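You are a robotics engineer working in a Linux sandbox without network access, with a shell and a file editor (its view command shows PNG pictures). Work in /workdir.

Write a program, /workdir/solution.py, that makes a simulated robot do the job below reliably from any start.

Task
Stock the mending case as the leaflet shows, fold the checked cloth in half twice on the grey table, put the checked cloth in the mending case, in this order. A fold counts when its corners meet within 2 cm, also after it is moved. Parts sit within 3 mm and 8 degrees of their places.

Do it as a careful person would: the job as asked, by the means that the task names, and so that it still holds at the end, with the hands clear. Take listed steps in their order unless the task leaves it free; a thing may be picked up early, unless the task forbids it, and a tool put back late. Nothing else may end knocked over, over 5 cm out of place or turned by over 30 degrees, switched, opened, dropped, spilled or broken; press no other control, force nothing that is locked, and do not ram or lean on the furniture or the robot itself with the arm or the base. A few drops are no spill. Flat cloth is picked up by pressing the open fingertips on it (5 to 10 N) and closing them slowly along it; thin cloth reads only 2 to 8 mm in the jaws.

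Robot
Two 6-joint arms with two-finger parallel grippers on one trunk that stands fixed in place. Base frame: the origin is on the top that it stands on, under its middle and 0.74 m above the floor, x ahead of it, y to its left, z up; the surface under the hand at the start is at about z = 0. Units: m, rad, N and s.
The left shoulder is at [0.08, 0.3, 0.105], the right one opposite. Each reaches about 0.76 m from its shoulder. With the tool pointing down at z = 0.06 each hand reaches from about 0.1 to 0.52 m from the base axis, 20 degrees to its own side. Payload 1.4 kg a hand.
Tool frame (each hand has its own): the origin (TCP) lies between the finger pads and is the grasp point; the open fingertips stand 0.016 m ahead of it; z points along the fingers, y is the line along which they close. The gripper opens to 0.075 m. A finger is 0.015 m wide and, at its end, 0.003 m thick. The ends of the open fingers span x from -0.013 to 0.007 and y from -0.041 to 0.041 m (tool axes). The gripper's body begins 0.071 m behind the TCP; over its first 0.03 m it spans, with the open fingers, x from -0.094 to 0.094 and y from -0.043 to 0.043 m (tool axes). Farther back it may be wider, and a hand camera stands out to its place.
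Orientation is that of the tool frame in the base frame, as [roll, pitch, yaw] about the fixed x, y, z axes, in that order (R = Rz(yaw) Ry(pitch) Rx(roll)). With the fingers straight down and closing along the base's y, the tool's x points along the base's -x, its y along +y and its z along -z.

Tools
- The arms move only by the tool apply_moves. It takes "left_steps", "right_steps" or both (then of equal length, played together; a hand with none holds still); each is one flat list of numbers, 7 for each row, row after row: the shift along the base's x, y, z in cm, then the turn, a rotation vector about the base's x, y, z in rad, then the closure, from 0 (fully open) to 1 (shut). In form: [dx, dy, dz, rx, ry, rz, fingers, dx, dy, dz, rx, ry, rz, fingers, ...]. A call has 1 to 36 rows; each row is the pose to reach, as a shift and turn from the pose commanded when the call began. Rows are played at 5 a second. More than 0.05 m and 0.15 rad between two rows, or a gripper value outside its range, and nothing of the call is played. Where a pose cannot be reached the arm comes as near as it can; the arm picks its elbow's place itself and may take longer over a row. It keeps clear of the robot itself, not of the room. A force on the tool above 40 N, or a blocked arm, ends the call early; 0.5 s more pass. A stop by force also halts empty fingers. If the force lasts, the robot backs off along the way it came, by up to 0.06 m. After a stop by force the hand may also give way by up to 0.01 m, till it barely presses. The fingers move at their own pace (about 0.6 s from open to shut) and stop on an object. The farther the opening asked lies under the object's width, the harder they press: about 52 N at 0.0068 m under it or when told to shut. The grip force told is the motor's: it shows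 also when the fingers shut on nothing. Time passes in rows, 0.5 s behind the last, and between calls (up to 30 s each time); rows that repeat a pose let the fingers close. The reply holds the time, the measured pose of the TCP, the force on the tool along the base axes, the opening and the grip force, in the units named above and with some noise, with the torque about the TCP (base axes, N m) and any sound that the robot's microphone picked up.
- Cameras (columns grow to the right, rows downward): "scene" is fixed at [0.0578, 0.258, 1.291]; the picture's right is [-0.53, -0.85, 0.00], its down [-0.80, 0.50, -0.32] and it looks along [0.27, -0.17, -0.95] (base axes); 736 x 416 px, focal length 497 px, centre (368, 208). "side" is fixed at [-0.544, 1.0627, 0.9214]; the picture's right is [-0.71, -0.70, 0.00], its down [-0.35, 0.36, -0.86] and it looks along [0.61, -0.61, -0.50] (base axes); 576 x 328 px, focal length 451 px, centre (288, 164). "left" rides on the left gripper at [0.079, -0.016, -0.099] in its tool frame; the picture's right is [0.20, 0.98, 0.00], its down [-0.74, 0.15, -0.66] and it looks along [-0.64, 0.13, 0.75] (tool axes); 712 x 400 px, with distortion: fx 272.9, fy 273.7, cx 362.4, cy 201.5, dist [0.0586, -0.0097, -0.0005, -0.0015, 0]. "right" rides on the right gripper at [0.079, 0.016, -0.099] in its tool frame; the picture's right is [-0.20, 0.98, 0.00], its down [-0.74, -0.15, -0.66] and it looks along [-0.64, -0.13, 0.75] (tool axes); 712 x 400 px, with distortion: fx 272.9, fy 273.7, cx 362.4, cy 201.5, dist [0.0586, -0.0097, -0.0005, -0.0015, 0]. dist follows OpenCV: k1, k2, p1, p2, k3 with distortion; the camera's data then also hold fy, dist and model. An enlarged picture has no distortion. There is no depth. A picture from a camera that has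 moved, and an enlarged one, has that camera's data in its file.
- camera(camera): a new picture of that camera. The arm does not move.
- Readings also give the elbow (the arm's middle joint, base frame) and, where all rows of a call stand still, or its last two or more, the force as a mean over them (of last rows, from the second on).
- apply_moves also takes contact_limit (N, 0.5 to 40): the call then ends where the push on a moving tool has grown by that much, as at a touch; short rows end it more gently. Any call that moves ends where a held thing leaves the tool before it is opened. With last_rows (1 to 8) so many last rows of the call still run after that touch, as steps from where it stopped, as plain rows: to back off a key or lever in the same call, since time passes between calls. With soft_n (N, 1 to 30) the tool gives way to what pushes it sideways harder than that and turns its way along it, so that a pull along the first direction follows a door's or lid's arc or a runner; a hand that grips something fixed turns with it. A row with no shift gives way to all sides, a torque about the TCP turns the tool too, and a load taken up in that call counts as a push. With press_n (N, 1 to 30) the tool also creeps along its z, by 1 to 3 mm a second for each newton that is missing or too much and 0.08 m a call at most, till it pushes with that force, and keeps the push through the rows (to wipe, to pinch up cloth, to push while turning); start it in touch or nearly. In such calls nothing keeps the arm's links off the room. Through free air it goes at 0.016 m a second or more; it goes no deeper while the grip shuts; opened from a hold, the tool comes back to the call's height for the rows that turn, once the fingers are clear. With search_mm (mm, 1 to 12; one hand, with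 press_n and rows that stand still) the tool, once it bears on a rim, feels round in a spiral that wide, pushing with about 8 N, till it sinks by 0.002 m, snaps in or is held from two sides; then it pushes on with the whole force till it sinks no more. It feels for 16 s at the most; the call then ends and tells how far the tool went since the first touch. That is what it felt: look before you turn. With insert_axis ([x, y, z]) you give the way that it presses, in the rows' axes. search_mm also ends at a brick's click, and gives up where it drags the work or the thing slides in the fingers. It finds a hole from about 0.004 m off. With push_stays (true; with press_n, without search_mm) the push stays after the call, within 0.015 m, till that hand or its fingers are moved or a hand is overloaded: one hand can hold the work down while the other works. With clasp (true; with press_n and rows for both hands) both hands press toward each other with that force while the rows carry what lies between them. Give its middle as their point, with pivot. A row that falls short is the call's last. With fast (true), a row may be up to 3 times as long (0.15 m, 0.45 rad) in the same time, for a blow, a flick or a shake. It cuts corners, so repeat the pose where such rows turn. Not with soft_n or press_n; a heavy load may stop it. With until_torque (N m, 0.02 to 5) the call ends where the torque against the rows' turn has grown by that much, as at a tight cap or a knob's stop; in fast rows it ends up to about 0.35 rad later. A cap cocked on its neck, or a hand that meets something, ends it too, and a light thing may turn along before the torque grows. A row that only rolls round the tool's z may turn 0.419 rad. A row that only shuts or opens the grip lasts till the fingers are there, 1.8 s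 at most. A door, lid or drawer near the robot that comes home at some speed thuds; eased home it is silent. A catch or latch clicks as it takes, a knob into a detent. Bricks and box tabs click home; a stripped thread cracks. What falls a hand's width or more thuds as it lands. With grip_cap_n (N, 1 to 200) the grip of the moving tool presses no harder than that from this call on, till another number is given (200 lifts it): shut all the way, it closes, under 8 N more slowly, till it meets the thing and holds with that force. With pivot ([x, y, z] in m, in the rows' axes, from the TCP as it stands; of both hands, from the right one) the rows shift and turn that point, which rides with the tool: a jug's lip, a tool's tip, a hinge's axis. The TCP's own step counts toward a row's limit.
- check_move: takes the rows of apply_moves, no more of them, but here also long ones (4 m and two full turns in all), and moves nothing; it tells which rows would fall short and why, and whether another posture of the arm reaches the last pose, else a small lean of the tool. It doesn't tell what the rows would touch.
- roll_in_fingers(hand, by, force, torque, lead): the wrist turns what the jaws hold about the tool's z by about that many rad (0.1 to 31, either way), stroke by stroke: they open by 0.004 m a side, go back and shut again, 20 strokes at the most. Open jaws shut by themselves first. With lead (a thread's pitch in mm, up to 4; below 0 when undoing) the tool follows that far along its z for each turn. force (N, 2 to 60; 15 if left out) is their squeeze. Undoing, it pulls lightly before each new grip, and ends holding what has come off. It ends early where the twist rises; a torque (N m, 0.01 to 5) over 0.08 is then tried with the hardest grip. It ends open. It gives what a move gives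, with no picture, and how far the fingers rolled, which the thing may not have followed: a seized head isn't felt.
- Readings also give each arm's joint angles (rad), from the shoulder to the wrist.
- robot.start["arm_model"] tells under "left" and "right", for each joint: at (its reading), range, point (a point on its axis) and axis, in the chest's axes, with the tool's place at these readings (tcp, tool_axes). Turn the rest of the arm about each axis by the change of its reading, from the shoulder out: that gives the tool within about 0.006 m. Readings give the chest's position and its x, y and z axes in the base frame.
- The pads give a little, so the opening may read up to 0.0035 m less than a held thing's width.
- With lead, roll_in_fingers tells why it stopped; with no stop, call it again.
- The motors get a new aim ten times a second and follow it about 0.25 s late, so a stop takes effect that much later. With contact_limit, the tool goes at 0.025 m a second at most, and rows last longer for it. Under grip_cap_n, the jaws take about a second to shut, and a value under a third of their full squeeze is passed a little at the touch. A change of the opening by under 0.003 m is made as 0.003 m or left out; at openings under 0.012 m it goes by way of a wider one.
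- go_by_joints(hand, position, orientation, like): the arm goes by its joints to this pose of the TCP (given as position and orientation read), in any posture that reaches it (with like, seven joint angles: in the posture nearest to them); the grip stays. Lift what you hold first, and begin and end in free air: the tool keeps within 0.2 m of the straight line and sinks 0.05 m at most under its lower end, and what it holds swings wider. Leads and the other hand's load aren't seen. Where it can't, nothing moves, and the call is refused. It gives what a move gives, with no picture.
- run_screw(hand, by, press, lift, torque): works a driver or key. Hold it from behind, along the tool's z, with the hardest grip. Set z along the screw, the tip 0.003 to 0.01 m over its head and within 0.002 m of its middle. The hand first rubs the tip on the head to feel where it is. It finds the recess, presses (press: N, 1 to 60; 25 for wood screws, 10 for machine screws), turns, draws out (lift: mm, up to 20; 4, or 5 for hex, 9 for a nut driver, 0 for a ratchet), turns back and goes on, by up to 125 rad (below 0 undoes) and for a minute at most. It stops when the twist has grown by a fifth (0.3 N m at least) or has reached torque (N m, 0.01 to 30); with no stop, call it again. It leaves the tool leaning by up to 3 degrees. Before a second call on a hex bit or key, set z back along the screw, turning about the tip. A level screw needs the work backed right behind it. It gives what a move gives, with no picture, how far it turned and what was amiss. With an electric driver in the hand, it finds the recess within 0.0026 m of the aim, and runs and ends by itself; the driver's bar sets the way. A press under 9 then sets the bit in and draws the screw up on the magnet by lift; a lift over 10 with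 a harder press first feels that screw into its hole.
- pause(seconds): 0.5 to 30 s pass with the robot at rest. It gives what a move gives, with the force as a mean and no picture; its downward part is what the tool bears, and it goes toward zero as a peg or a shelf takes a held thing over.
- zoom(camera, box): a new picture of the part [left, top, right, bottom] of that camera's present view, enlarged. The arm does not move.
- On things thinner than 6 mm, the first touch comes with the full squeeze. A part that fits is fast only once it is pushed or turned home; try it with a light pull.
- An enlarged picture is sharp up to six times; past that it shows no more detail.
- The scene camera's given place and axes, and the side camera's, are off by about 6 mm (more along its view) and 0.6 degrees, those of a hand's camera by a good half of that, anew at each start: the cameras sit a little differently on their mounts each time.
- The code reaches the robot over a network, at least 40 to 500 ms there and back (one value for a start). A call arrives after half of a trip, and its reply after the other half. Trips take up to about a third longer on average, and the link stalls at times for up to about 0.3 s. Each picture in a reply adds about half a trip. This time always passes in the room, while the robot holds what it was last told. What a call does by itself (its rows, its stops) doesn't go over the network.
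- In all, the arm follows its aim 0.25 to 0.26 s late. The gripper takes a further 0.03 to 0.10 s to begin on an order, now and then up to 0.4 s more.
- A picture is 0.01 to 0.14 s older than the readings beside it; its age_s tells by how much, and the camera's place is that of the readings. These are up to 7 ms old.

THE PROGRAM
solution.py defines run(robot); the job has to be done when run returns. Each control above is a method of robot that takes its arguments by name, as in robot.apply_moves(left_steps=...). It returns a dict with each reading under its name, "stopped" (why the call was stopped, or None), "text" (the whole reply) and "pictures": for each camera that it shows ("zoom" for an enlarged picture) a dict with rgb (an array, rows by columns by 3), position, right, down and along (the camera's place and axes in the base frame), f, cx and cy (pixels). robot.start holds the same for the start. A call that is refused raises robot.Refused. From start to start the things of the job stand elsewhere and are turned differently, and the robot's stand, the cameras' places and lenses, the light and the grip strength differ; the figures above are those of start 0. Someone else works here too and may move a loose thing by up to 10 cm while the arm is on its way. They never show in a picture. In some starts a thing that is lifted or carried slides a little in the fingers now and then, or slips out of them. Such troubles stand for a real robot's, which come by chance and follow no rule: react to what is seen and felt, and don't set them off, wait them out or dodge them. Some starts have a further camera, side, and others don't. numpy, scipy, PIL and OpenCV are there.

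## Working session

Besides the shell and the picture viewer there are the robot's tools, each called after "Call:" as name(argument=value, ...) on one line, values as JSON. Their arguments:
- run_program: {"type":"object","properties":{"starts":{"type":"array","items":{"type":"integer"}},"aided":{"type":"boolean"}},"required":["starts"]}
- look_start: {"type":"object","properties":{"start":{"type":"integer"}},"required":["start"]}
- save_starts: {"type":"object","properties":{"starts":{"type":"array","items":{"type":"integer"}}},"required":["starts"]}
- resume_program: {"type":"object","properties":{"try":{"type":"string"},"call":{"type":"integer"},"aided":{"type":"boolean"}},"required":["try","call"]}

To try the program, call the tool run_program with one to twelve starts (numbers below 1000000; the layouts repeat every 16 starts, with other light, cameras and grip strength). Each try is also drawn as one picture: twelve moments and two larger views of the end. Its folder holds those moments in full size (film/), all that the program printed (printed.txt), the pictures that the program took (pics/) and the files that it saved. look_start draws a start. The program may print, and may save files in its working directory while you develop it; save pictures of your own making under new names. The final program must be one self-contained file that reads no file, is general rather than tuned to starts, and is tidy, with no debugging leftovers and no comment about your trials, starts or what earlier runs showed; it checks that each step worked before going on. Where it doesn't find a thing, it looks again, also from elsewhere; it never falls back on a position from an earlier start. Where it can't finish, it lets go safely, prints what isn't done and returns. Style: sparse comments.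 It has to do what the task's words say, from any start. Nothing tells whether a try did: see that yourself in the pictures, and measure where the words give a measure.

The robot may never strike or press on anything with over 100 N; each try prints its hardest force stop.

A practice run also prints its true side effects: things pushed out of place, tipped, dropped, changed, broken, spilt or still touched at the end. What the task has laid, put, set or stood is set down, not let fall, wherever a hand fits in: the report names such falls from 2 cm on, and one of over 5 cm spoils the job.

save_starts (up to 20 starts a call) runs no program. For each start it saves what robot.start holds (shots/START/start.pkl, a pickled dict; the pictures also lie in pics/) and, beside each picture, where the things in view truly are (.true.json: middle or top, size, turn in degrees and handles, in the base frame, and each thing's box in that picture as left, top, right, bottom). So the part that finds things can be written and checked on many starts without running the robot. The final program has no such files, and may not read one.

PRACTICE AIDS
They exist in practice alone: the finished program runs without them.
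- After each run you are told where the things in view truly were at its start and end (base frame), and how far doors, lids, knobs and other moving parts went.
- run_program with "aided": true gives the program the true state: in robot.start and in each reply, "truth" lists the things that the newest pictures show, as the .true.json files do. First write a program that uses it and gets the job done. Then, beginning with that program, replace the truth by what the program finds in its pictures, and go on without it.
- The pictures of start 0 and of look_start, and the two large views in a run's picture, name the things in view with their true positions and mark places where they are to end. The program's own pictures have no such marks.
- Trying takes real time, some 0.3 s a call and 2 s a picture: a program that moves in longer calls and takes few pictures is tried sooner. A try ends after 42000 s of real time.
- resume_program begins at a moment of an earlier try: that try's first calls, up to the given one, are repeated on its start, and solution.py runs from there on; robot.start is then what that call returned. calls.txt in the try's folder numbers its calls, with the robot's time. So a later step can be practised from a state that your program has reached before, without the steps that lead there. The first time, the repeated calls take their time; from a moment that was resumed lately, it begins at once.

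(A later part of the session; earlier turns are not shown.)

```bash
cd /workdir && cat > e.py <<'E'
from ed import *
f='7_cloth.py'
between('dev_hooks.py','def dev_probe',None,'''def dev_now(rig, tag):
    if T.get('now'): rig.call('camera', camera='scene'); C = true_corners(rig); dev('now', tag, *[f'{x[0]:.0f},{x[1]:.0f},{x[2]:.0f}' for x in C * 1000], '|', *[f'{x[0]:.0f},{x[1]:.0f},{x[2]:.0f}' for a in rig.arms for x in [tip(a.tool) * 1000]])
def dev_room(arm, tools):
    if not T.get('room'): return
    j = backward(arm.root, np.array(tools)); hand = np.vstack([finger_balls(arm.gap), HAND_BALLS * arm.mirror]); sets = (*LINK_BALLS, hand)
    pts = np.concatenate([apply(f, b[:, :3]) for f, b in zip(links(arm.root, j), sets)], 1)
    d = arm.room.distance(pts) - np.vstack(sets)[:, 3]; own = self_clearance(arm.side, j, hand).min(); m = np.minimum(j - LOWER, UPPER - j).min()
    if d.min() < .012 or own < .012 or m < .02: dev('TIGHT', arm.side[0], [f.name for f in traceback.extract_stack()[-6:-2]], round(d.min() * 1000), pts.reshape(-1, 3)[d.argmin()].round(2), 'own', round(own * 1000), 'range', round(m, 2))
def virtual_parts(rig):
    rig.room.parts = [Part(n, apply(rig.room.case, [*SEATS[n][:2], SEATS[n][3]])) for n in ORDER]
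''')
sub('5_robot.py',"            rows[arm] = arm.aim_for(tools), np","            dev_room(arm, tools)  #D\n            rows[arm] = arm.aim_for(tools), np")
sub(f,"INSET, SPINE_INSET = .018, .035","INSET, SPINE_INSET = .021, .03")
sub(f,"more=.004, bias=.004","more=.002, bias=.002")
sub(f,"for height in (0, .04)]), .12)","for height in (0, .02)]), .08)")
sub(f,"max(self.tray[1, 3], -.3)","max(self.tray[1, 3], -.28)")
sub(f,"self.beside + [.3, .15, 0], -Y, rot(-.36 * Z) @ X","self.beside + [.29, .185, 0], -Y, rot(-.2 * Z) @ X")
sub(f,"(.19, .23)[layers - 1]","(.2, .225)[layers - 1]")
sub(f,"""        dev_held(self.arms)  #D
        height""","""        dev_held(self.arms); dev_now(self.rig, 'aimed')  #D
        height""")
sub(f,"""        self.rig.play({arm: ([arm.goal] * 3, .012) for arm in self.arms})
""","""        dev_now(self.rig, 'down')  #D
        self.rig.play({arm: ([arm.goal] * 3, .012) for arm in self.arms})
        dev_now(self.rig, 'open')  #D
""")
sub(f,"""self.inward(arm))] for arm in self.arms})

    def make""","""self.inward(arm))] for arm in self.arms})
        dev_now(self.rig, 'away')  #D

    def make""")
E
python3 e.py; sed -i "s/T.update(stow_tilt=.4);/T.update(stow_tilt=.4,now=1,room=1); virtual_parts(rig);/" x/c10.py; cat > t45.py <<'E'
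from devlib import *
np.set_printoptions(precision=2)
for n in (13,0):
    f=state(f'040_start{n}/state_fold1.pkl'); rig=f.rig; f=Folder(rig)
    for ang in (-.3,-.2,-.1):
        F=Fold(rig,Sheet(pose(f.beside+[.305,.185,0],rot(ang*Z)),[.338,.17]),2)
        print(n,ang,F.within_reach(.75),[backward(a.root,F.tool(a,0,.02)) for a in rig.arms])
E
python3 t45.py; python3 bx.py x/c10.py
```

```text
13 -0.3 True [array([-0.35,  0.89, -0.6 , -0.3 ,  0.62,  1.51]), array([ 0.47,  0.47,  0.1 , -1.02, -0.43, -0.69])]
13 -0.2 True [array([-0.31,  0.8 , -0.44, -0.42,  0.61,  1.43]), array([ 0.48,  0.56, -0.04, -0.93, -0.47, -0.78])]
13 -0.1 True [array([-0.28,  0.72, -0.3 , -0.52,  0.6 ,  1.35]), array([ 0.5 ,  0.65, -0.19, -0.83, -0.5 , -0.87])]
0 -0.3 True [array([-0.1 ,  0.78, -0.43, -0.19,  0.61,  1.81]), array([ 0.71,  0.76, -0.37, -0.93, -0.32, -0.47])]
0 -0.2 True [array([-0.06,  0.72, -0.34, -0.27,  0.61,  1.74]), array([ 0.7 ,  0.88, -0.58, -0.81, -0.37, -0.57])]
0 -0.1 True [array([-0.02,  0.66, -0.24, -0.35,  0.62,  1.67]), array([ 0.71,  1.04, -0.89, -0.63, -0.42, -0.66])]
2058 lines
```

Call:
run_program(starts=[6,9,13,29,2,0], aided=true)

```text
start 6: the program ran to its end; ended at 173 s after 101 calls; force stops 0; side effects: pressing cloth is still touched; picture: runs/041_start6/film.png
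truly, at the start (base frame, m): cotton spool middle [0.381, -0.362, 0.017], turned -148.0 degrees; cotton spool middle [0.199, -0.219, 0.017], turned 176.0 degrees; cotton spool middle [0.358, -0.48, 0.017], turned -150.0 degrees; cotton spool middle [0.137, -0.377, 0.017], turned 28.0 degrees; cotton spool middle [0.444, -0.449, 0.017], turned 179.0 degrees; pin pot middle [0.237, -0.303, 0.013], turned 19.0 degrees; thimble middle [0.129, -0.243, 0.011], turned -41.0 degrees; needle tube middle [0.496, -0.3, 0.031], turned -67.0 degrees; tape measure middle [0.555, -0.318, 0.008], turned -37.0 degrees; checked cloth middle [0.4, 0.235, 0.001], its own corners [[0.222, 0.401, 0.002], [0.237, 0.067, 0.001], [0.569, 0.076, 0.001], [0.554, 0.409, 0.001]], 100% lying open; grey table top [0.348, 0.08, 0.0], turned -90.0 degrees; mending case top [0.441, -0.142, 0.005], turned -90.0 degrees; mending case middle [0.398, -0.142, 0.017], turned -90.0 degrees; mending kit leaflet middle [0.666, 0.253, 0.143], turned -89.0 degrees
truly, at the end (base frame, m): cotton spool middle [0.381, -0.362, 0.017], turned -148.0 degrees; cotton spool middle [0.199, -0.219, 0.017], turned 176.0 degrees; cotton spool middle [0.358, -0.48, 0.017], turned -150.0 degrees; cotton spool middle [0.137, -0.377, 0.017], turned 28.0 degrees; cotton spool middle [0.444, -0.449, 0.017], turned 179.0 degrees; pin pot middle [0.237, -0.303, 0.013], turned 19.0 degrees; needle tube middle [0.496, -0.3, 0.031], turned -67.0 degrees; tape measure middle [0.555, -0.318, 0.008], turned -37.0 degrees; checked cloth middle [0.278, 0.201, 0.002], its own corners [[0.091, 0.175, 0.002], [0.407, 0.075, 0.001], [0.405, 0.076, 0.009], [0.096, 0.183, 0.005]], 52% lying open; grey table top [0.348, 0.08, 0.0],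 turned -90.0 degrees; mending case top [0.441, -0.142, 0.005], turned -90.0 degrees; mending case middle [0.398, -0.142, 0.017], turned -90.0 degrees

start 9: the program ran to its end; ended at 394 s after 196 calls; force stops 0; side effects: pressing cloth is still touched; picture: runs/041_start9/film.png
truly, at the start (base frame, m): cotton spool middle [0.367, -0.557, 0.017], turned -92.0 degrees; cotton spool middle [0.422, -0.606, 0.017], turned 103.0 degrees; cotton spool middle [0.454, -0.67, 0.017], turned 170.0 degrees; cotton spool middle [0.14, -0.508, 0.017], turned 2.0 degrees; cotton spool middle [0.188, -0.489, 0.017], turned 12.0 degrees; pin pot middle [0.661, -0.443, 0.013], turned 84.0 degrees; thimble middle [0.395, -0.515, 0.011], turned 91.0 degrees; needle tube middle [0.45, -0.559, 0.031], turned -173.0 degrees; tape measure middle [0.298, -0.525, 0.008], turned -175.0 degrees; checked cloth middle [0.336, 0.042, 0.001], its own corners [[0.105, 0.118, 0.002], [0.256, -0.179, 0.001], [0.555, -0.034, 0.001], [0.404, 0.264, 0.001]], 100% lying open; grey table top [0.348, -0.12, 0.0], turned -90.0 degrees; mending case top [0.441, -0.342, 0.005], turned -90.0 degrees; mending kit leaflet middle [0.66, 0.069, 0.143], turned -92.0 degrees; mending case middle [0.398, -0.342, 0.017], turned -90.0 degrees
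truly, at the end (base frame, m): cotton spool middle [0.367, -0.557, 0.017], turned -92.0 degrees; cotton spool middle [0.422, -0.606, 0.017], turned 103.0 degrees; cotton spool middle [0.454, -0.67, 0.017], turned 170.0 degrees; cotton spool middle [0.14, -0.508, 0.017], turned 2.0 degrees; cotton spool middle [0.188, -0.489, 0.017], turned 12.0 degrees; pin pot middle [0.666, -0.498, 0.013], turned 85.0 degrees; thimble middle [0.395, -0.515, 0.011], turned 91.0 degrees; needle tube middle [0.45, -0.559, 0.031], turned -173.0 degrees; tape measure middle [0.298, -0.525, 0.008], turned -175.0 degrees; checked cloth middle [0.628, 0.058, 0.006], its own corners [[0.572, 0.219, 0.001], [0.706, 0.005, 0.012], [0.643, 0.037, 0.001], [0.575, 0.231, 0.004]], 41% lying open; grey table top [0.348, -0.12, 0.0], turned -90.0 degrees; mending case top [0.435, -0.345, 0.005], turned -90.0 degrees; mending kit leaflet middle [0.632, -0.276, 0.144], turned -82.0 degrees; mending case middle [0.392, -0.345, 0.017], turned -90.0 degrees

start 13: the program ran to its end; ended at 348 s after 183 calls; force stops 0; side effects: none; picture: runs/041_start13/film.png
truly, at the start (base frame, m): cotton spool middle [0.056, -0.473, 0.017], turned -27.0 degrees; cotton spool middle [0.288, -0.62, 0.017], turned 107.0 degrees; cotton spool middle [0.468, -0.498, 0.017], turned 150.0 degrees; cotton spool middle [0.14, -0.47, 0.017], turned 128.0 degrees; cotton spool middle [0.198, -0.545, 0.017], turned -156.0 degrees; pin pot middle [0.396, -0.567, 0.013], turned 113.0 degrees; thimble middle [0.585, -0.343, 0.011], turned 150.0 degrees; needle tube middle [0.487, -0.581, 0.031], turned -117.0 degrees; tape measure middle [0.256, -0.475, 0.008], turned 70.0 degrees; checked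 cloth middle [0.334, 0.066, 0.001], its own corners [[0.168, 0.244, 0.002], [0.159, -0.089, 0.001], [0.491, -0.105, 0.001], [0.5, 0.229, 0.001]], 100% lying open; grey table top [0.298, -0.07, 0.0], turned -90.0 degrees; mending case top [0.391, -0.292, 0.005], turned -90.0 degrees; mending kit leaflet middle [0.613, 0.055, 0.143], turned -87.0 degrees
truly, at the end (base frame, m): cotton spool middle [0.056, -0.473, 0.017], turned -27.0 degrees; cotton spool middle [0.288, -0.62, 0.017], turned 107.0 degrees; cotton spool middle [0.468, -0.498, 0.017], turned 150.0 degrees; cotton spool middle [0.14, -0.47, 0.017], turned 128.0 degrees; cotton spool middle [0.198, -0.545, 0.017], turned -156.0 degrees; pin pot middle [0.396, -0.567, 0.013], turned 113.0 degrees; thimble middle [0.585, -0.343, 0.011], turned 150.0 degrees; needle tube middle [0.487, -0.581, 0.031], turned -117.0 degrees; tape measure middle [0.256, -0.475, 0.008], turned 70.0 degrees; checked cloth middle [0.395, -0.288, 0.01], its own corners [[0.319, -0.198, 0.006], [0.325, -0.221, 0.021], [0.324, -0.205, 0.02], [0.314, -0.203, 0.011]], 27% lying open; grey table top [0.298, -0.07, 0.0], turned -90.0 degrees; mending case top [0.391, -0.292, 0.005], turned -90.0 degrees

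start 29: the program ran to its end; ended at 314 s after 169 calls; force stops 0; side effects: none; picture: runs/041_start29/film.png
truly, at the start (base frame, m): cotton spool middle [0.056, -0.473, 0.017], turned -27.0 degrees; cotton spool middle [0.288, -0.62, 0.017], turned 107.0 degrees; cotton spool middle [0.468, -0.498, 0.017], turned 150.0 degrees; cotton spool middle [0.14, -0.47, 0.017], turned 128.0 degrees; cotton spool middle [0.198, -0.545, 0.017], turned -156.0 degrees; pin pot middle [0.396, -0.567, 0.013], turned 113.0 degrees; thimble middle [0.585, -0.343, 0.011], turned 150.0 degrees; needle tube middle [0.487, -0.581, 0.031], turned -117.0 degrees; tape measure middle [0.256, -0.475, 0.008], turned 70.0 degrees; checked cloth middle [0.334, 0.066, 0.001], its own corners [[0.168, 0.244, 0.002], [0.159, -0.089, 0.001], [0.491, -0.105, 0.001], [0.5, 0.229, 0.001]], 100% lying open; grey table top [0.298, -0.07, 0.0], turned -90.0 degrees; mending case top [0.391, -0.292, 0.005], turned -90.0 degrees; mending kit leaflet middle [0.613, 0.055, 0.143], turned -87.0 degrees
truly, at the end (base frame, m): cotton spool middle [0.056, -0.473, 0.017], turned -27.0 degrees; cotton spool middle [0.288, -0.62, 0.017], turned 107.0 degrees; cotton spool middle [0.468, -0.498, 0.017], turned 150.0 degrees; cotton spool middle [0.14, -0.47, 0.017], turned 128.0 degrees; cotton spool middle [0.198, -0.545, 0.017], turned -156.0 degrees; pin pot middle [0.396, -0.567, 0.013], turned 113.0 degrees; thimble middle [0.585, -0.343, 0.011], turned 150.0 degrees; needle tube middle [0.487, -0.581, 0.031], turned -117.0 degrees; tape measure middle [0.256, -0.475, 0.008], turned 70.0 degrees; checked cloth middle [0.332, 0.111, 0.01], its own corners [[0.279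, 0.001, 0.001], [0.386, 0.157, 0.025], [0.278, 0.011, 0.006], [0.281, 0.022, 0.003]], 25% lying open; grey table top [0.298, -0.07, 0.0], turned -90.0 degrees; mending case top [0.391, -0.292, 0.005], turned -90.0 degrees; mending case middle [0.348, -0.292, 0.017], turned -90.0 degrees; mending kit leaflet middle [0.613, 0.055, 0.143], turned -87.0 degrees

start 2: the program ran to its end; ended at 289 s after 162 calls; force stops 0; side effects: pressing cloth is still touched; picture: runs/041_start2/film.png
truly, at the start (base frame, m): cotton spool middle [0.306, -0.59, 0.017], turned 42.0 degrees; cotton spool middle [0.118, -0.582, 0.017], turned -128.0 degrees; cotton spool middle [0.396, -0.587, 0.017], turned -150.0 degrees; cotton spool middle [-0.015, -0.398, 0.017], turned 23.0 degrees; cotton spool middle [0.114, -0.524, 0.017], turned 66.0 degrees; pin pot middle [0.403, -0.642, 0.013], turned 72.0 degrees; thimble middle [0.24, -0.616, 0.011], turned 137.0 degrees; needle tube middle [0.537, -0.478, 0.031], turned -17.0 degrees; tape measure middle [0.127, -0.659, 0.008], turned 171.0 degrees; checked cloth middle [0.277, -0.04, 0.001], its own corners [[0.059, 0.07, 0.002], [0.166, -0.246, 0.001], [0.483, -0.146, 0.001], [0.377, 0.17, 0.001]], 100% lying open; grey table top [0.298, -0.17, 0.0], turned -90.0 degrees; mending case top [0.391, -0.392, 0.005], turned -90.0 degrees; mending case middle [0.348, -0.392, 0.017], turned -90.0 degrees; mending kit leaflet middle [0.613, -0.023, 0.143], turned -88.0 degrees
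truly, at the end (base frame, m): cotton spool middle [0.306, -0.59, 0.017], turned 42.0 degrees; cotton spool middle [0.118, -0.582, 0.017], turned -128.0 degrees; cotton spool middle [0.396, -0.587, 0.017], turned -150.0 degrees; cotton spool middle [-0.015, -0.398, 0.017], turned 23.0 degrees; cotton spool middle [0.114, -0.524, 0.017], turned 66.0 degrees; pin pot middle [0.403, -0.642, 0.013], turned 72.0 degrees; thimble middle [0.24, -0.616, 0.011], turned 137.0 degrees; needle tube middle [0.537, -0.478, 0.031], turned -17.0 degrees; tape measure middle [0.127, -0.659, 0.008], turned 171.0 degrees; checked cloth middle [0.391, -0.125, 0.005], its own corners [[0.304, -0.052, 0.001], [0.314, -0.063, 0.016], [0.306, -0.049, 0.011], [0.302, -0.054, 0.004]], 27% lying open; grey table top [0.298, -0.17, 0.0], turned -90.0 degrees; mending case top [0.391, -0.392, 0.005], turned -90.0 degrees; mending case middle [0.348, -0.392, 0.017], turned -90.0 degrees; mending kit leaflet middle [0.613, -0.023, 0.143], turned -88.0 degrees

start 0: the program ran to its end; ended at 248 s after 111 calls; force stops 0; side effects: pressing cloth is still touched; picture: runs/041_start0/film.png
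truly, at the start (base frame, m): cotton spool middle [0.608, -0.289, 0.017], turned -85.0 degrees; cotton spool middle [0.57, -0.341, 0.017], turned -99.0 degrees; cotton spool middle [0.171, -0.197, 0.017], turned 55.0 degrees; cotton spool middle [0.337, -0.315, 0.017], turned 88.0 degrees; cotton spool middle [0.617, -0.213, 0.017], turned -111.0 degrees; pin pot middle [0.293, -0.381, 0.013], turned 149.0 degrees; thimble middle [0.333, -0.47, 0.011], turned -112.0 degrees; needle tube middle [0.398, -0.299, 0.031], turned 33.0 degrees; tape measure middle [0.475, -0.467, 0.008], turned -158.0 degrees; checked cloth middle [0.386, 0.232, 0.001], its own corners [[0.227, 0.417, 0.002], [0.205, 0.084, 0.001], [0.536, 0.055, 0.001], [0.559, 0.388, 0.001]], 100% lying open; grey table top [0.348, 0.08, 0.0], turned -90.0 degrees; mending case top [0.441, -0.142, 0.005], turned -90.0 degrees; mending case middle [0.398, -0.142, 0.017], turned -90.0 degrees; mending kit leaflet middle [0.647, 0.203, 0.143], turned -90.0 degrees
truly, at the end (base frame, m): cotton spool middle [0.608, -0.289, 0.017], turned -85.0 degrees; cotton spool middle [0.57, -0.341, 0.017], turned -99.0 degrees; cotton spool middle [0.171, -0.197, 0.017], turned 55.0 degrees; cotton spool middle [0.337, -0.315, 0.017], turned 88.0 degrees; cotton spool middle [0.617, -0.213, 0.017], turned -111.0 degrees; pin pot middle [0.293, -0.381, 0.013], turned 149.0 degrees; thimble middle [0.333, -0.47, 0.011], turned -112.0 degrees; needle tube middle [0.398, -0.299, 0.031], turned 33.0 degrees; tape measure middle [0.475, -0.467, 0.008], turned -158.0 degrees; checked cloth middle [0.283, 0.192, 0.004], its own corners [[0.1, 0.184, 0.001], [0.409, 0.068, 0.001], [0.409, 0.076, 0.007], [0.107, 0.172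, 0.001]], 48% lying open; grey table top [0.348, 0.08, 0.0], turned -90.0 degrees; mending case top [0.441, -0.142, 0.005], turned -90.0 degrees
```

```bash
cd /workdir && cat > cg2 <<'E'
#!/bin/bash
# cg2 RUN from-tag [regex] [starts]: log after a STATE tag
for d in $(ls -d runs/$1_start${4:-*} | sort -t t -k3 -n); do echo "== ${d##*start}"; W=${W:-210} ./lg ${d#runs/} | sed -n "/STATE $2/,\$p" | grep -E "${3:-.}" | grep -Ev "STATE|check|calibrated|table|edge off|max 0 0.002|^[0-9]* [0-9]*s corner . [a-z_]*$" | sed 's/^[0-9]* [0-9]*s //; s/^cloth //; s/corner //; s/aim_at_near_end/aim/; s/ 0\. \]/]/g'; done
E
chmod +x cg2; ./cg2 041 ready2 | grep -v "^now [ado][ipo]"
```

```text
== 0
== 2
r pinch 1:1,4,1 2:-4,-5,3
TIGHT l ['make', 'until_held', 'pinch', 'squeeze'] 4 [0.56 0.1 0.14] own 199 range 0.32
TIGHT l ['until_held', 'pinch', 'go', 'carry'] 7 [0.56 0.1 0.15] own 200 range 0.34
GAP 2.8 3.6
guess [0.23 0.1733] [0.23 0.0167] gaps 2.5 3.4
r aim 0:-2,-6,1 3:1,-7,10
found [0.2453 0.1721] [0.2571 0.0158]
held r1:18,1,13 r2:25,-1,6 gaps 2.5 3.4
r take_hem 0:22,-2,1 1:-0,12,13 2:-4,-2,6 3:26,-3,5
hem | @258,-10 11,-4,1 -11,11,13 -15,-3,6 15,-5,5 | max 31 0.027 0.29
GAP 2.0 2.5
r aim 0:-4,-6,1 3:-1,-6,9
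held r1:3,4,6 r2:15,5,-0 gaps 2.0 2.5
TIGHT l ['fold', 'make', 'lay', 'carry'] -11 [-0.09 0.45 0.29] own 36 range 0.43
now away 283,9,1 292,21,15 280,11,12 286,7,5 | 233,206,98 290,-31,103
TIGHT l ['stand_aside', 'go_to_any', 'travel', 'follow'] -6 [-0.1 0.44 0.29] own 25 range 0.41
sheet [343. 103.] 0.22 [169. 176.] 0.92 | @279,-11 -2,-3,1 7,9,15 -5,-1,12 1,-5,5 | max 20 0.028 0.27
move l 7 [382. -144.1 19.2] F [-2.3, 4.2, -0.7] gap 0.0 39.8 left hand out of reach, approached as far as the arm can: row 2 (row 2: the arm would meet the other arm; short by 0.004 m and 0.0 rad)
CRASH Stopped('the left arm fell short') [('run', 2057), ('arrange', 1913), ('slide', 1902), ('carry', 1192), ('play', 1180)]
== 6
== 9
r pinch 1:4,8,1 2:-1,-2,4
TIGHT r ['fold', 'make', 'until_held', 'pinch'] 11 [0.35 -0.19 0.04] own 224 range 0.89
TIGHT r ['make', 'until_held', 'pinch', 'squeeze'] 7 [0.37 -0.2 0.04] own 223 range 0.85
TIGHT r ['until_held', 'pinch', 'go', 'carry'] 9 [0.37 -0.19 0.04] own 223 range 0.86
GAP 4.1 5.3
guess [0.23 0.1764] [0.23 0.0136] gaps 4.1 4.9
r aim 0:0,-2,1 3:4,-3,9
found [0.2479 0.17] [0.2607 0.0076]
held r1:11,-1,15 r2:18,-2,5 gaps 4.1 4.9
r take_hem 0:26,4,1 1:3,16,13 2:-1,2,10 3:29,1,5
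hem | @274,4 12,-2,1 -11,10,13 -15,-4,10 15,-5,5 | max 31 0.025 0.29
GAP 0.0 1.9
hem | @281,4 6,-2,1 -8,10,17 -8,-2,15 9,-6,5 | max 26 0.026 0.28
GAP 0.0 1.9
hem | @281,4 6,-2,1 -8,10,17 -8,-2,15 10,-6,5 | max 26 0.027 0.28
GAP 0.0 1.9
hem | @281,4 6,-2,1 -8,11,16 -8,-2,14 10,-6,4 | max 27 0.036 0.27
GAP 4.4 1.9
r aim 0:-1,1,1 3:3,-0,9
held r1:-1,1,6 r2:11,1,1 gaps 4.3 1.9
TIGHT l ['fold', 'make', 'lay', 'carry'] 6 [-0.08 0.47 0.26] own 16 range 0.43
now away 317,13,1 167,133,19 159,135,3 321,15,10 | 227,207,97 307,-38,94
TIGHT l ['stand_aside', 'go_to_any', 'travel', 'follow'] 7 [-0.07 0.47 0.26] own 26 range 0.47
sheet [476. 332.] 0.54 [604. 175.] 0.68 | 03:-11,-7 z1,5 12:-24,-81 z8,11 | max 84 0.135 0.25
TIGHT l ['<module>', 'run', 'arrange', 'slide'] -88 [0.7 0.19 0.1 ] own 148 range 0.26
move l 24 [649.7 -17.8 21.5] F [-6.4, 6.8, 4.0] gap 0.0032 51.0 the left forearm leant on something, up to 17 N
move l 24 [636.2 -49.1 27.8] F [0.1, -0.3, 0.7] gap 0.0031 50.6 the left forearm leant on something, up to 14 N stops so far: 1 stopped in row 7 (left hand): the arm was blocked (forearm on something o
CRASH Stopped('stopped in row 7 (left hand): the arm was blocked (forearm on something outside); the commanded pose is now the measured one') [('run', 2057), ('arrange', 1913), ('slide', 1900), ('play'
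== 13
r pinch 1:4,7,1 2:0,-3,4
TIGHT r ['fold', 'make', 'until_held', 'pinch'] -4 [0.35 -0.19 0.04] own 220 range 0.95
TIGHT l ['make', 'until_held', 'pinch', 'squeeze'] 0 [0.56 0.11 0.14] own 198 range 0.35
TIGHT r ['make', 'until_held', 'pinch', 'squeeze'] -6 [0.37 -0.19 0.04] own 221 range 0.92
TIGHT l ['until_held', 'pinch', 'go', 'carry'] 3 [0.56 0.11 0.15] own 198 range 0.37
TIGHT r ['until_held', 'pinch', 'go', 'carry'] -4 [0.37 -0.19 0.04] own 226 range 0.93
GAP 4.0 3.6
guess [0.23 0.1753] [0.23 0.0147] gaps 3.8 3.6
r aim 0:1,-2,1 3:5,-4,10
found [0.2484 0.1672] [0.2604 0.007]
held r1:12,-2,15 r2:19,-4,8 gaps 3.8 3.6
r take_hem 0:25,1,1 1:9,12,14 2:2,-0,8 3:29,-3,5
hem | @261,20 9,-2,1 -7,10,14 -14,-2,8 13,-6,5 | max 27 0.026 0.28
GAP 2.2 2.8
r aim 0:-1,-1,1 3:3,-3,10
held r1:6,-1,4 r2:17,-0,1 gaps 2.2 2.6
now away 278,8,1 284,19,16 279,13,15 282,4,5 | 256,210,97 274,-35,104
sheet [354. 94.] 0.06 [167. 174.] 0.93 | @275,21 -3,-3,1 3,8,16 -2,2,15 1,-7,5 | max 19 0.024 0.27
slide [0.3969 -0.0413] -1.6312 [0.0388 0.0166] expect sheet [397. -41.] -1.57 [167. 174.] 0.93
sheet [398. -28.] 0.13 [181. 168.] 0.91 | @307,50 -3,2,1 8,-4,16 2,2,15 -7,-2,5 | max 19 0.025 0.27
beside | @307,50 -3,2,1 8,-4,16 2,2,15 -7,-2,5 | max 19 0.025 0.27
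shut | @308,46 -3,6,1 7,-10,16 2,4,15 -7,2,6 | max 24 0.025 0.26
GAP 3.4
laid | @320,-207 -2,9,6 5,-14,21 4,1,20 -6,4,11 | max 28 0.043 0.26
sheet [404. -300.] 1.53 [175. 179.] 0.91 | @320,-207 -2,9,6 4,-14,21 4,2,20 -6,4,11 | max 28 0.032 0.27
== 29
r pinch 1:-1,6,1 2:0,-2,3
TIGHT r ['fold', 'make', 'until_held', 'pinch'] -3 [0.35 -0.18 0.04] own 220 range 0.93
TIGHT l ['make', 'until_held', 'pinch', 'squeeze'] -2 [0.56 0.12 0.14] own 196 range 0.31
TIGHT r ['make', 'until_held', 'pinch', 'squeeze'] -3 [0.35 -0.18 0.04] own 221 range 0.9
TIGHT l ['until_held', 'pinch', 'go', 'carry'] 1 [0.56 0.12 0.15] own 197 range 0.33
TIGHT r ['until_held', 'pinch', 'go', 'carry'] -2 [0.37 -0.18 0.04] own 225 range 0.91
GAP 3.0 3.1
guess [0.23 0.1758] [0.23 0.0142] gaps 2.9 3.0
r aim 0:0,-2,2 3:11,15,3
found [0.2531 0.1808] [0.2547 0.0192]
held r1:13,-1,12 r2:-2,-1,-0 gaps 2.9 3.0
r take_hem 0:22,3,2 1:12,17,16 2:-5,9,3 3:27,21,3
hem | @264,12 8,-9,2 -2,4,16 -19,-4,3 13,9,3 | max 34 0.026 0.27
GAP 1.6 2.0
r aim 0:-1,-2,2 3:3,18,3
held r2:14,1,11 gaps 1.6 2.0
move l 8 [211.9 179.9 92.1] F [-0.6, -1.5, -0.6] gap 0.0116 0.1 left hand out of reach, approached as far as the arm can: row 4 (row 4: the arm would meet the robot's body; short by 0.008 m and 0.0 rad
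move r 8 [275.6 -12.5 101.7] F [0.2, 1.4, 0.3] gap 0.012 0.1 left hand out of reach, approached as far as the arm can: row 4 (row 4: the arm would meet the robot's body; short by 0.008 m and 0.0 rad)
CRASH Stopped('the left arm fell short') [('run', 2056), ('fold', 1927), ('make', 1844), ('lay', 1835), ('carry', 1192), ('play', 1180)]
```

```bash
cd /workdir && ./cg2 041 fold1 "CRASH|TIGHT|move|sheet" "[06]"; ./cg2 041 ready1 "now|GAP|hem |STATE" | awk '/^==/{k=0} /^now away/{k++; if(k==1)print; next} k==0{print}'; python3 wv.py '041_start[129]*' 6 300 "(who=='take_hem' and k>=2 and k<4) or (who=='see_corners' and k>=18 and k<24 and cam!='scene')" 1
```

```text
== 0
TIGHT l ['run', 'fold', 'arrange', 'slide'] 36 [0.57 0.32 0.17] own -13 range 0.4
move l 16 [179.5 283.7 19.3] F [2.8, 1.7, 5.1] gap 0.0 40.3 left hand out of reach, approached as far as the arm can: row 14 (row 14: the arm would meet the robot's body; short by 0.012 m and 0.052 rad
CRASH Stopped('the left arm fell short') [('run', 2056), ('fold', 1922), ('arrange', 1913), ('slide', 1900), ('play', 1180)]
== 6
TIGHT l ['run', 'fold', 'arrange', 'slide'] 80 [0.54 0.34 0.17] own -21 range 0.36
move l 15 [162.8 298.6 18.7] F [3.0, 0.4, 4.6] gap 0.0 43.1 left hand out of reach, approached as far as the arm can: row 12 (row 12: the arm would meet the robot's body; short by 0.011 m and 0.052 rad
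CRASH Stopped('the left arm fell short') [('run', 2056), ('fold', 1922), ('arrange', 1913), ('slide', 1900), ('play', 1180)]
== 0
GAP 0.0 2.6
GAP 0.0 2.6
GAP 2.4 2.6
l take_hem 0:17,-14,1 3:-13,-16,8
r take_hem 2:9,-1,12
hem | 03:-30,-2 z1,8 12:-41,11 z1,12 | max 43 0.015 0.57
GAP 1.2 1.7
now aimed 347,391,1 310,63,1 363,66,70 426,378,72 | 433,379,62 368,87,65
now down 345,392,2 310,63,1 312,73,11 355,373,26 | 362,374,16 324,80,16
now open 345,392,2 310,63,1 317,67,8 349,376,27 | 362,374,16 324,79,17
now away 345,392,1 310,63,1 317,65,7 337,382,1 | 343,379,90 309,81,87
== 2
GAP 2.5 2.5
l take_hem 0:13,-2,2 3:5,-5,15
r take_hem 1:21,-1,1 2:-3,-1,10
hem | 03:-8,-3 z2,15 12:-24,0 z1,10 | max 25 0.015 0.55
GAP 1.7 2.2
now aimed 293,239,2 341,-89,1 419,-82,71 380,239,73 | 385,225,61 427,-64,64
now down 293,239,2 342,-88,1 350,-84,23 301,238,31 | 308,224,20 355,-63,16
now open 293,239,2 340,-88,1 343,-83,26 306,235,24 | 308,224,19 354,-63,16
now away 293,239,1 340,-88,1 331,-86,3 291,237,9 | 290,223,92 338,-64,90
== 6
GAP 2.5 2.5
l take_hem 0:4,-4,1 3:-0,-7,14
r take_hem 1:20,-0,1 2:3,2,12
hem | 03:-4,-3 z1,14 12:-17,2 z1,12 | max 20 0.015 0.55
GAP 2.0 1.8
now aimed 297,387,2 300,53,1 379,55,72 393,378,71 | 399,366,61 385,71,66
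now down 291,387,2 301,53,1 309,57,23 304,382,26 | 310,372,17 313,75,16
now open 291,387,2 301,53,1 308,56,17 304,383,14 | 309,371,16 313,74,15
now away 291,387,2 301,53,1 301,56,9 300,385,5 | 294,371,92 296,74,85
== 9
GAP 2.7 2.7
l take_hem 0:14,-1,1 3:4,-4,14
r take_hem 1:28,3,1 2:1,3,10
hem | 03:-10,-3 z1,14 12:-27,0 z1,10 | max 28 0.016 0.55
GAP 1.7 1.7
now aimed 291,232,2 349,-95,1 419,-87,74 380,235,76 | 386,220,63 425,-70,65
now down 291,232,2 351,-95,1 355,-90,23 299,231,30 | 306,216,18 358,-70,14
now open 291,232,2 349,-95,1 353,-87,28 303,226,25 | 305,217,18 358,-70,14
now away 291,232,1 349,-95,1 338,-94,4 288,228,8 | 289,215,90 340,-72,89
== 13
GAP 2.6 2.8
l take_hem 0:10,-2,1 3:3,-5,14
r take_hem 1:25,2,1 2:-0,3,10
hem | 03:-7,-3 z1,14 12:-25,1 z1,10 | max 26 0.015 0.56
GAP 2.0 1.8
now aimed 293,236,2 345,-92,1 420,-86,76 382,237,72 | 388,223,61 426,-69,65
now down 293,236,2 345,-91,1 354,-85,30 301,235,27 | 308,221,17 357,-66,19
now open 293,236,2 345,-91,1 350,-86,28 304,229,23 | 308,220,17 355,-68,17
now away 293,236,1 345,-91,1 335,-92,4 290,230,8 | 291,220,91 338,-70,89
== 29
GAP 0.0 2.7
GAP 0.9 2.7
GAP 0.0 2.7
GAP 2.9 2.7
l take_hem 0:16,-2,2 3:0,-7,12
r take_hem 1:28,2,1 2:-1,2,10
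hem | 03:-16,-5 z2,12 12:-29,0 z1,10 | max 30 0.017 0.55
GAP 1.6 1.8
now aimed 303,261,2 346,-68,1 418,-68,73 385,254,71 | 391,241,63 424,-51,65
now down 302,264,2 345,-64,1 354,-64,25 314,259,26 | 322,245,18 358,-44,17
now open 302,264,1 344,-64,1 350,-64,26 316,257,3 | 322,245,18 358,-44,17
now away 302,264,1 344,-64,1 336,-68,3 316,257,3 | 305,243,93 340,-48,89
23
```

View /workdir/v/a.png

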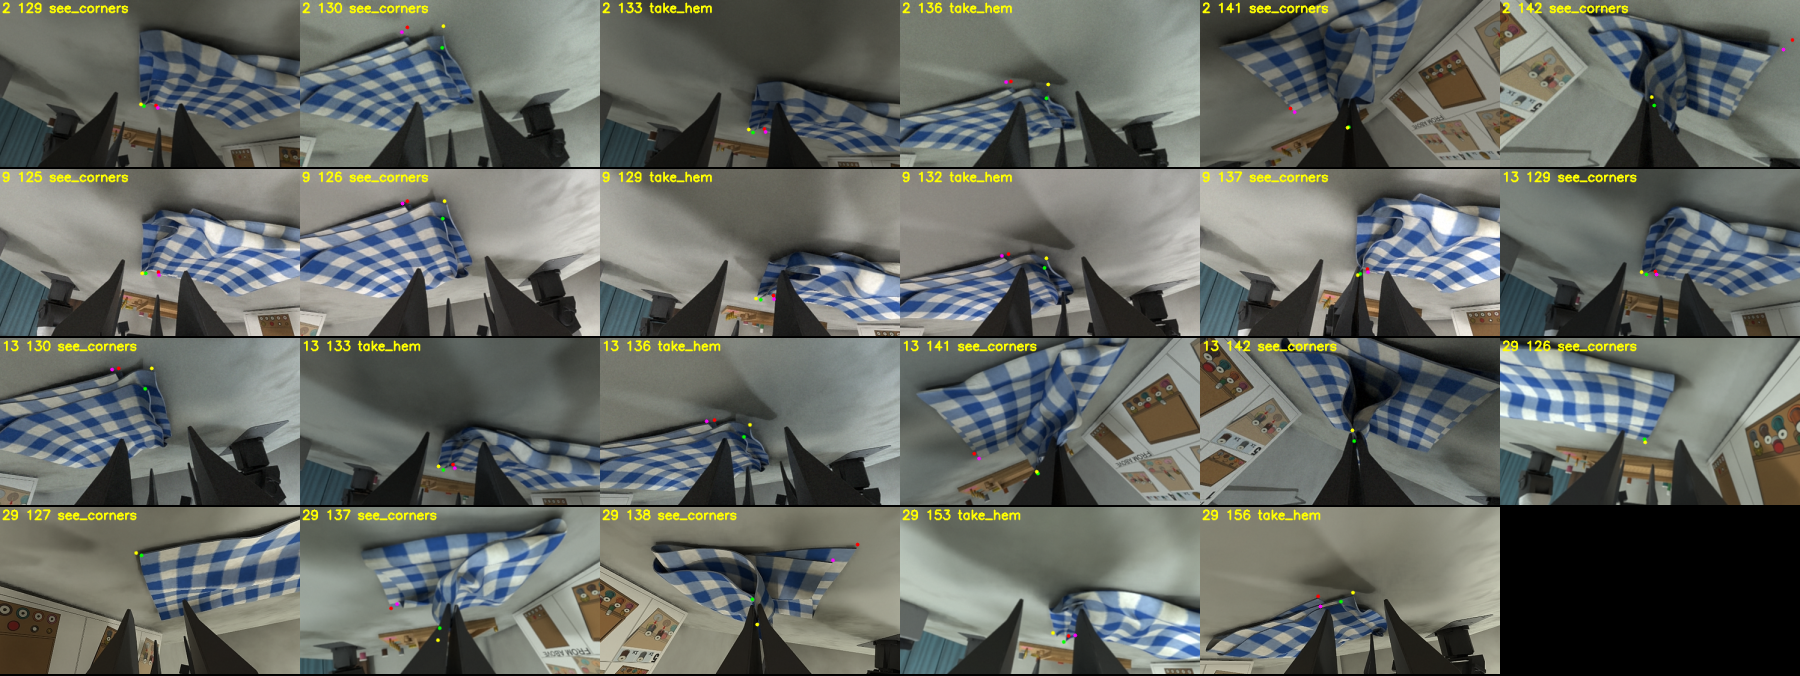

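```bash
cd /workdir
cat > t46.py <<'E'
from devlib import *
np.set_printoptions(precision=2)
for n in (13,0):
    f=state(f'040_start{n}/state_fold1.pkl'); rig=f.rig; f=Folder(rig)
    F=Fold(rig,Sheet(pose(f.beside+[.28,.13,0]),[.338,.17]),2); F.splays=dict(zip(rig.arms,(.66,.55)))
    tl=np.arange(-.4,1.7,.1)
    for o,h in ((0,0),(-.02,0),(0,.04),(.02,.1),(.01,.2),(0,.32),(.03,.32),(.05,.28),(.1,.22),(.16,.16),(.2,.18),(.08,.07)):
        print(n,o,h,[ (lambda ok:(tl[ok][[0,-1]] if ok.any() else None))(a.reaches(np.array([F.tool(a,o,h,t) for t in tl]),.06)&(a.clearance(np.array([F.tool(a,o,h,t) for t in tl]),0,alone=True)>.003)) for a in rig.arms])
E
python3 t46.py
```

```text
13 0 0 [array([-0.3,  0.4]), array([-0.3,  0.5])]
13 -0.02 0 [array([-0.2,  0.4]), array([-0.2,  0.5])]
13 0 0.04 [array([-0.3,  1.3]), array([-0.3,  1.2])]
13 0.02 0.1 [array([-0.2,  1.5]), array([-0.2,  1.5])]
13 0.01 0.2 [array([0.1, 1.6]), array([0.2, 1.6])]
13 0 0.32 [array([0.5, 1.6]), array([0.6, 1.6])]
13 0.03 0.32 [array([0.5, 1.6]), array([0.5, 1.6])]
13 0.05 0.28 [array([0.3, 1.6]), array([0.4, 1.6])]
13 0.1 0.22 [array([-0. ,  1.6]), array([0.1, 1.6])]
13 0.16 0.16 [array([-0.3,  1.5]), array([-0.3,  1.6])]
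13 0.2 0.18 [array([-0.3,  1.5]), array([-0.3,  1.6])]
13 0.08 0.07 [array([-0.4,  1.4]), array([-0.4,  1.4])]
0 0 0 [array([-0.3,  0.4]), array([-0.1,  0.5])]
0 -0.02 0 [array([-0.3,  0.4]), array([-0. ,  0.5])]
0 0 0.04 [array([-0.2,  1.3]), array([-0. ,  1.4])]
0 0.02 0.1 [array([-0.1,  1.4]), array([-0. ,  1.6])]
0 0.01 0.2 [array([0.2, 1.6]), array([0.4, 1.6])]
0 0 0.32 [array([0.6, 1.6]), array([0.9, 1.6])]
0 0.03 0.32 [array([0.6, 1.6]), array([0.8, 1.6])]
0 0.05 0.28 [array([0.4, 1.6]), array([0.6, 1.6])]
0 0.1 0.22 [array([0.2, 1.6]), array([0.2, 1.6])]
0 0.16 0.16 [array([-0. ,  1.3]), array([-0.3,  1.6])]
0 0.2 0.18 [array([0.1, 1.2]), array([-0.3,  1.6])]
0 0.08 0.07 [array([-0.3,  1. ]), array([-0.3,  1.5])]
```

```bash
cd /workdir && cat > e.py <<'E'
from ed import *
f='7_cloth.py'
sub(f,"def aim_at_near_end(self, spacing, reach):","def aim_at_near_end(self, spacing, reach, toward=-1):")
sub(f,"self.see_corners(self.arms, -1, reach)","self.see_corners(self.arms, toward, reach)")
sub(f,"""        self.least_splay = T['splay'][layers - 1]
        self.splays = dict.fromkeys(self.arms, self.least_splay)
""","""        self.splays = dict(zip(self.arms, T['splay'][layers - 1]))
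""")
sub(f,"dict.fromkeys(self.arms, self.least_splay)","dict.fromkeys(self.arms, .15)")
sub(f,"splay=(.15, .62)","splay=((.15, .15), (.66, .55))")
sub(f,"k=(.012, .006)","k=(.015, .006), short=.005")
sub(f,"outside, tilt = .002 + .003 * self.layers, -.01 - .02 * self.layers","outside, tilt = .002 + .003 * self.layers, -.01 - .02 * self.layers + (0, .04, -.04, .08)[attempt]")
sub(f,"""        self.go((0, 0), (.004, .012), arms=arms, step=.006)
""","""        dev_now(self.rig, 'shut')  #D
        self.go((0, 0), (.004, .012), arms=arms, step=.006)
""")
sub(f,"""        squeeze(self.rig, {arm: lambda gap, arm=arm: arm.pr""","""        dev_now(self.rig, 'pressed'); dev('tilts', *[arm.tool[2, 1] for arm in self.arms]); [arm.look() for arm in arms]  #D
        squeeze(self.rig, {arm: lambda gap, arm=arm: arm.pr""")
sub(f,"""    def make(self, crease):
        self.approach()
        self.until_held(self.pinch, (1.3, 2.4)[self.layers - 1] * LAYER)
""","""    def hang_and_lay(self):
        spacing = self.spacing()
        self.go((.02, .08, .1), (.01, .2, .5), (-.01, .325, .95))
        dev_now(self.rig, 'hanging'); self.rig.look()  #D
        self.go((.03, .285, .85), (.18, .17, .3))
        dev_now(self.rig, 'trailing')  #D
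        self.go((.13, .11, .1), (.085, .05))
        self.aim_at_near_end(spacing, .05, 1)
        dev_held(self.arms); dev_now(self.rig, 'aimed')  #D
        short = T['short']
        self.go((short + .02, .035), (short, .005))
        dev_now(self.rig, 'down')  #D
        self.rig.play({arm: ([arm.goal] * 3, .016) for arm in self.arms})
        dev_now(self.rig, 'open')  #D
        self.go((short, .025), (short + .01, .06), step=.006)
        dev_now(self.rig, 'away'); [arm.look() for arm in self.arms]  #D
        self.rig.carry({arm: [shifted(arm.goal, .03 * Z - .06 * self.inward(arm))] for arm in self.arms})

    def make(self, crease):
        self.approach()
        self.until_held(self.pinch, (1.3, 2)[self.layers - 1] * LAYER)
        if self.layers == 2:
            return self.hang_and_lay()
""")
sub(f,"self.beside + [.29, .185, 0], -Y, rot(-.2 * Z) @ X","self.beside + [.28, .125, 0], -Y, X")
sub(f,"(.2, .225)[layers - 1]",".19")
sub(f,"+ CLOTH / 4 * X)","+ CLOTH / 4 * (X, -X)[layers - 1])")
between(f,"        spots = {rig.left: .115 * Y","        rig.carry({arm: [shifted(way[0]","""        teams = [{rig.left: .115 * Y, rig.right: -.115 * Y}]
        if self.sheet.size.min() < .7 * CLOTH:
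            spot, drift = self.sheet.towing(drift, turn)
            teams = [{arm: spot} for arm in rig.arms]
        shares = np.linspace(0, 1, int((norm(drift) + .11 * abs(turn)) / .011) + 2)
        motions = np.array([pose(middle + share * np.sinc(share * turn / 2 / PI) * rot(share * turn / 2 * Z) @ drift,
                                 rot(share * turn * Z)) for share in np.pad(shares, 2, 'edge')]) @ pose(-middle)

        def way_for(arm, spot):
            points = apply(motions, [middle + spot])[:, 0]
            yaws = heading(arm.outward(points.mean(0))) + heading(motions[:, :3, 0]) - turn / 2
            return arm.leaning(at_tip(points, hand_down(yaws)))

        def ease(ways):
            return min(min(arm.clearance(shifted(np.array(way), .004 * Z), 0, alone=True).min(), .006)
                       - .001 * norm(place(way[-1] - arm.root)) for arm, way in ways.items())

        ways = max(({arm: way_for(arm, spot) for arm, spot in team.items()} for team in teams), key=ease)
        if ease(ways) < 0:
            raise Trouble('there is no room to slide the cloth')
        for arm in set(rig.arms) - set(ways):
            arm.stand_aside(apply(motions[::4], self.sheet.points(.05)).reshape(-1, 3))
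        for arm, way in ways.items():
            arm.set_opening(0)
            arm.travel(arm.raised(way[0], .05))
""")
E
python3 e.py; sed -i "s/X,-Y,.025/-X,-Y,.025/" x/c10.py; python3 bx.py x/c10.py
```

```text
2090 lines
```

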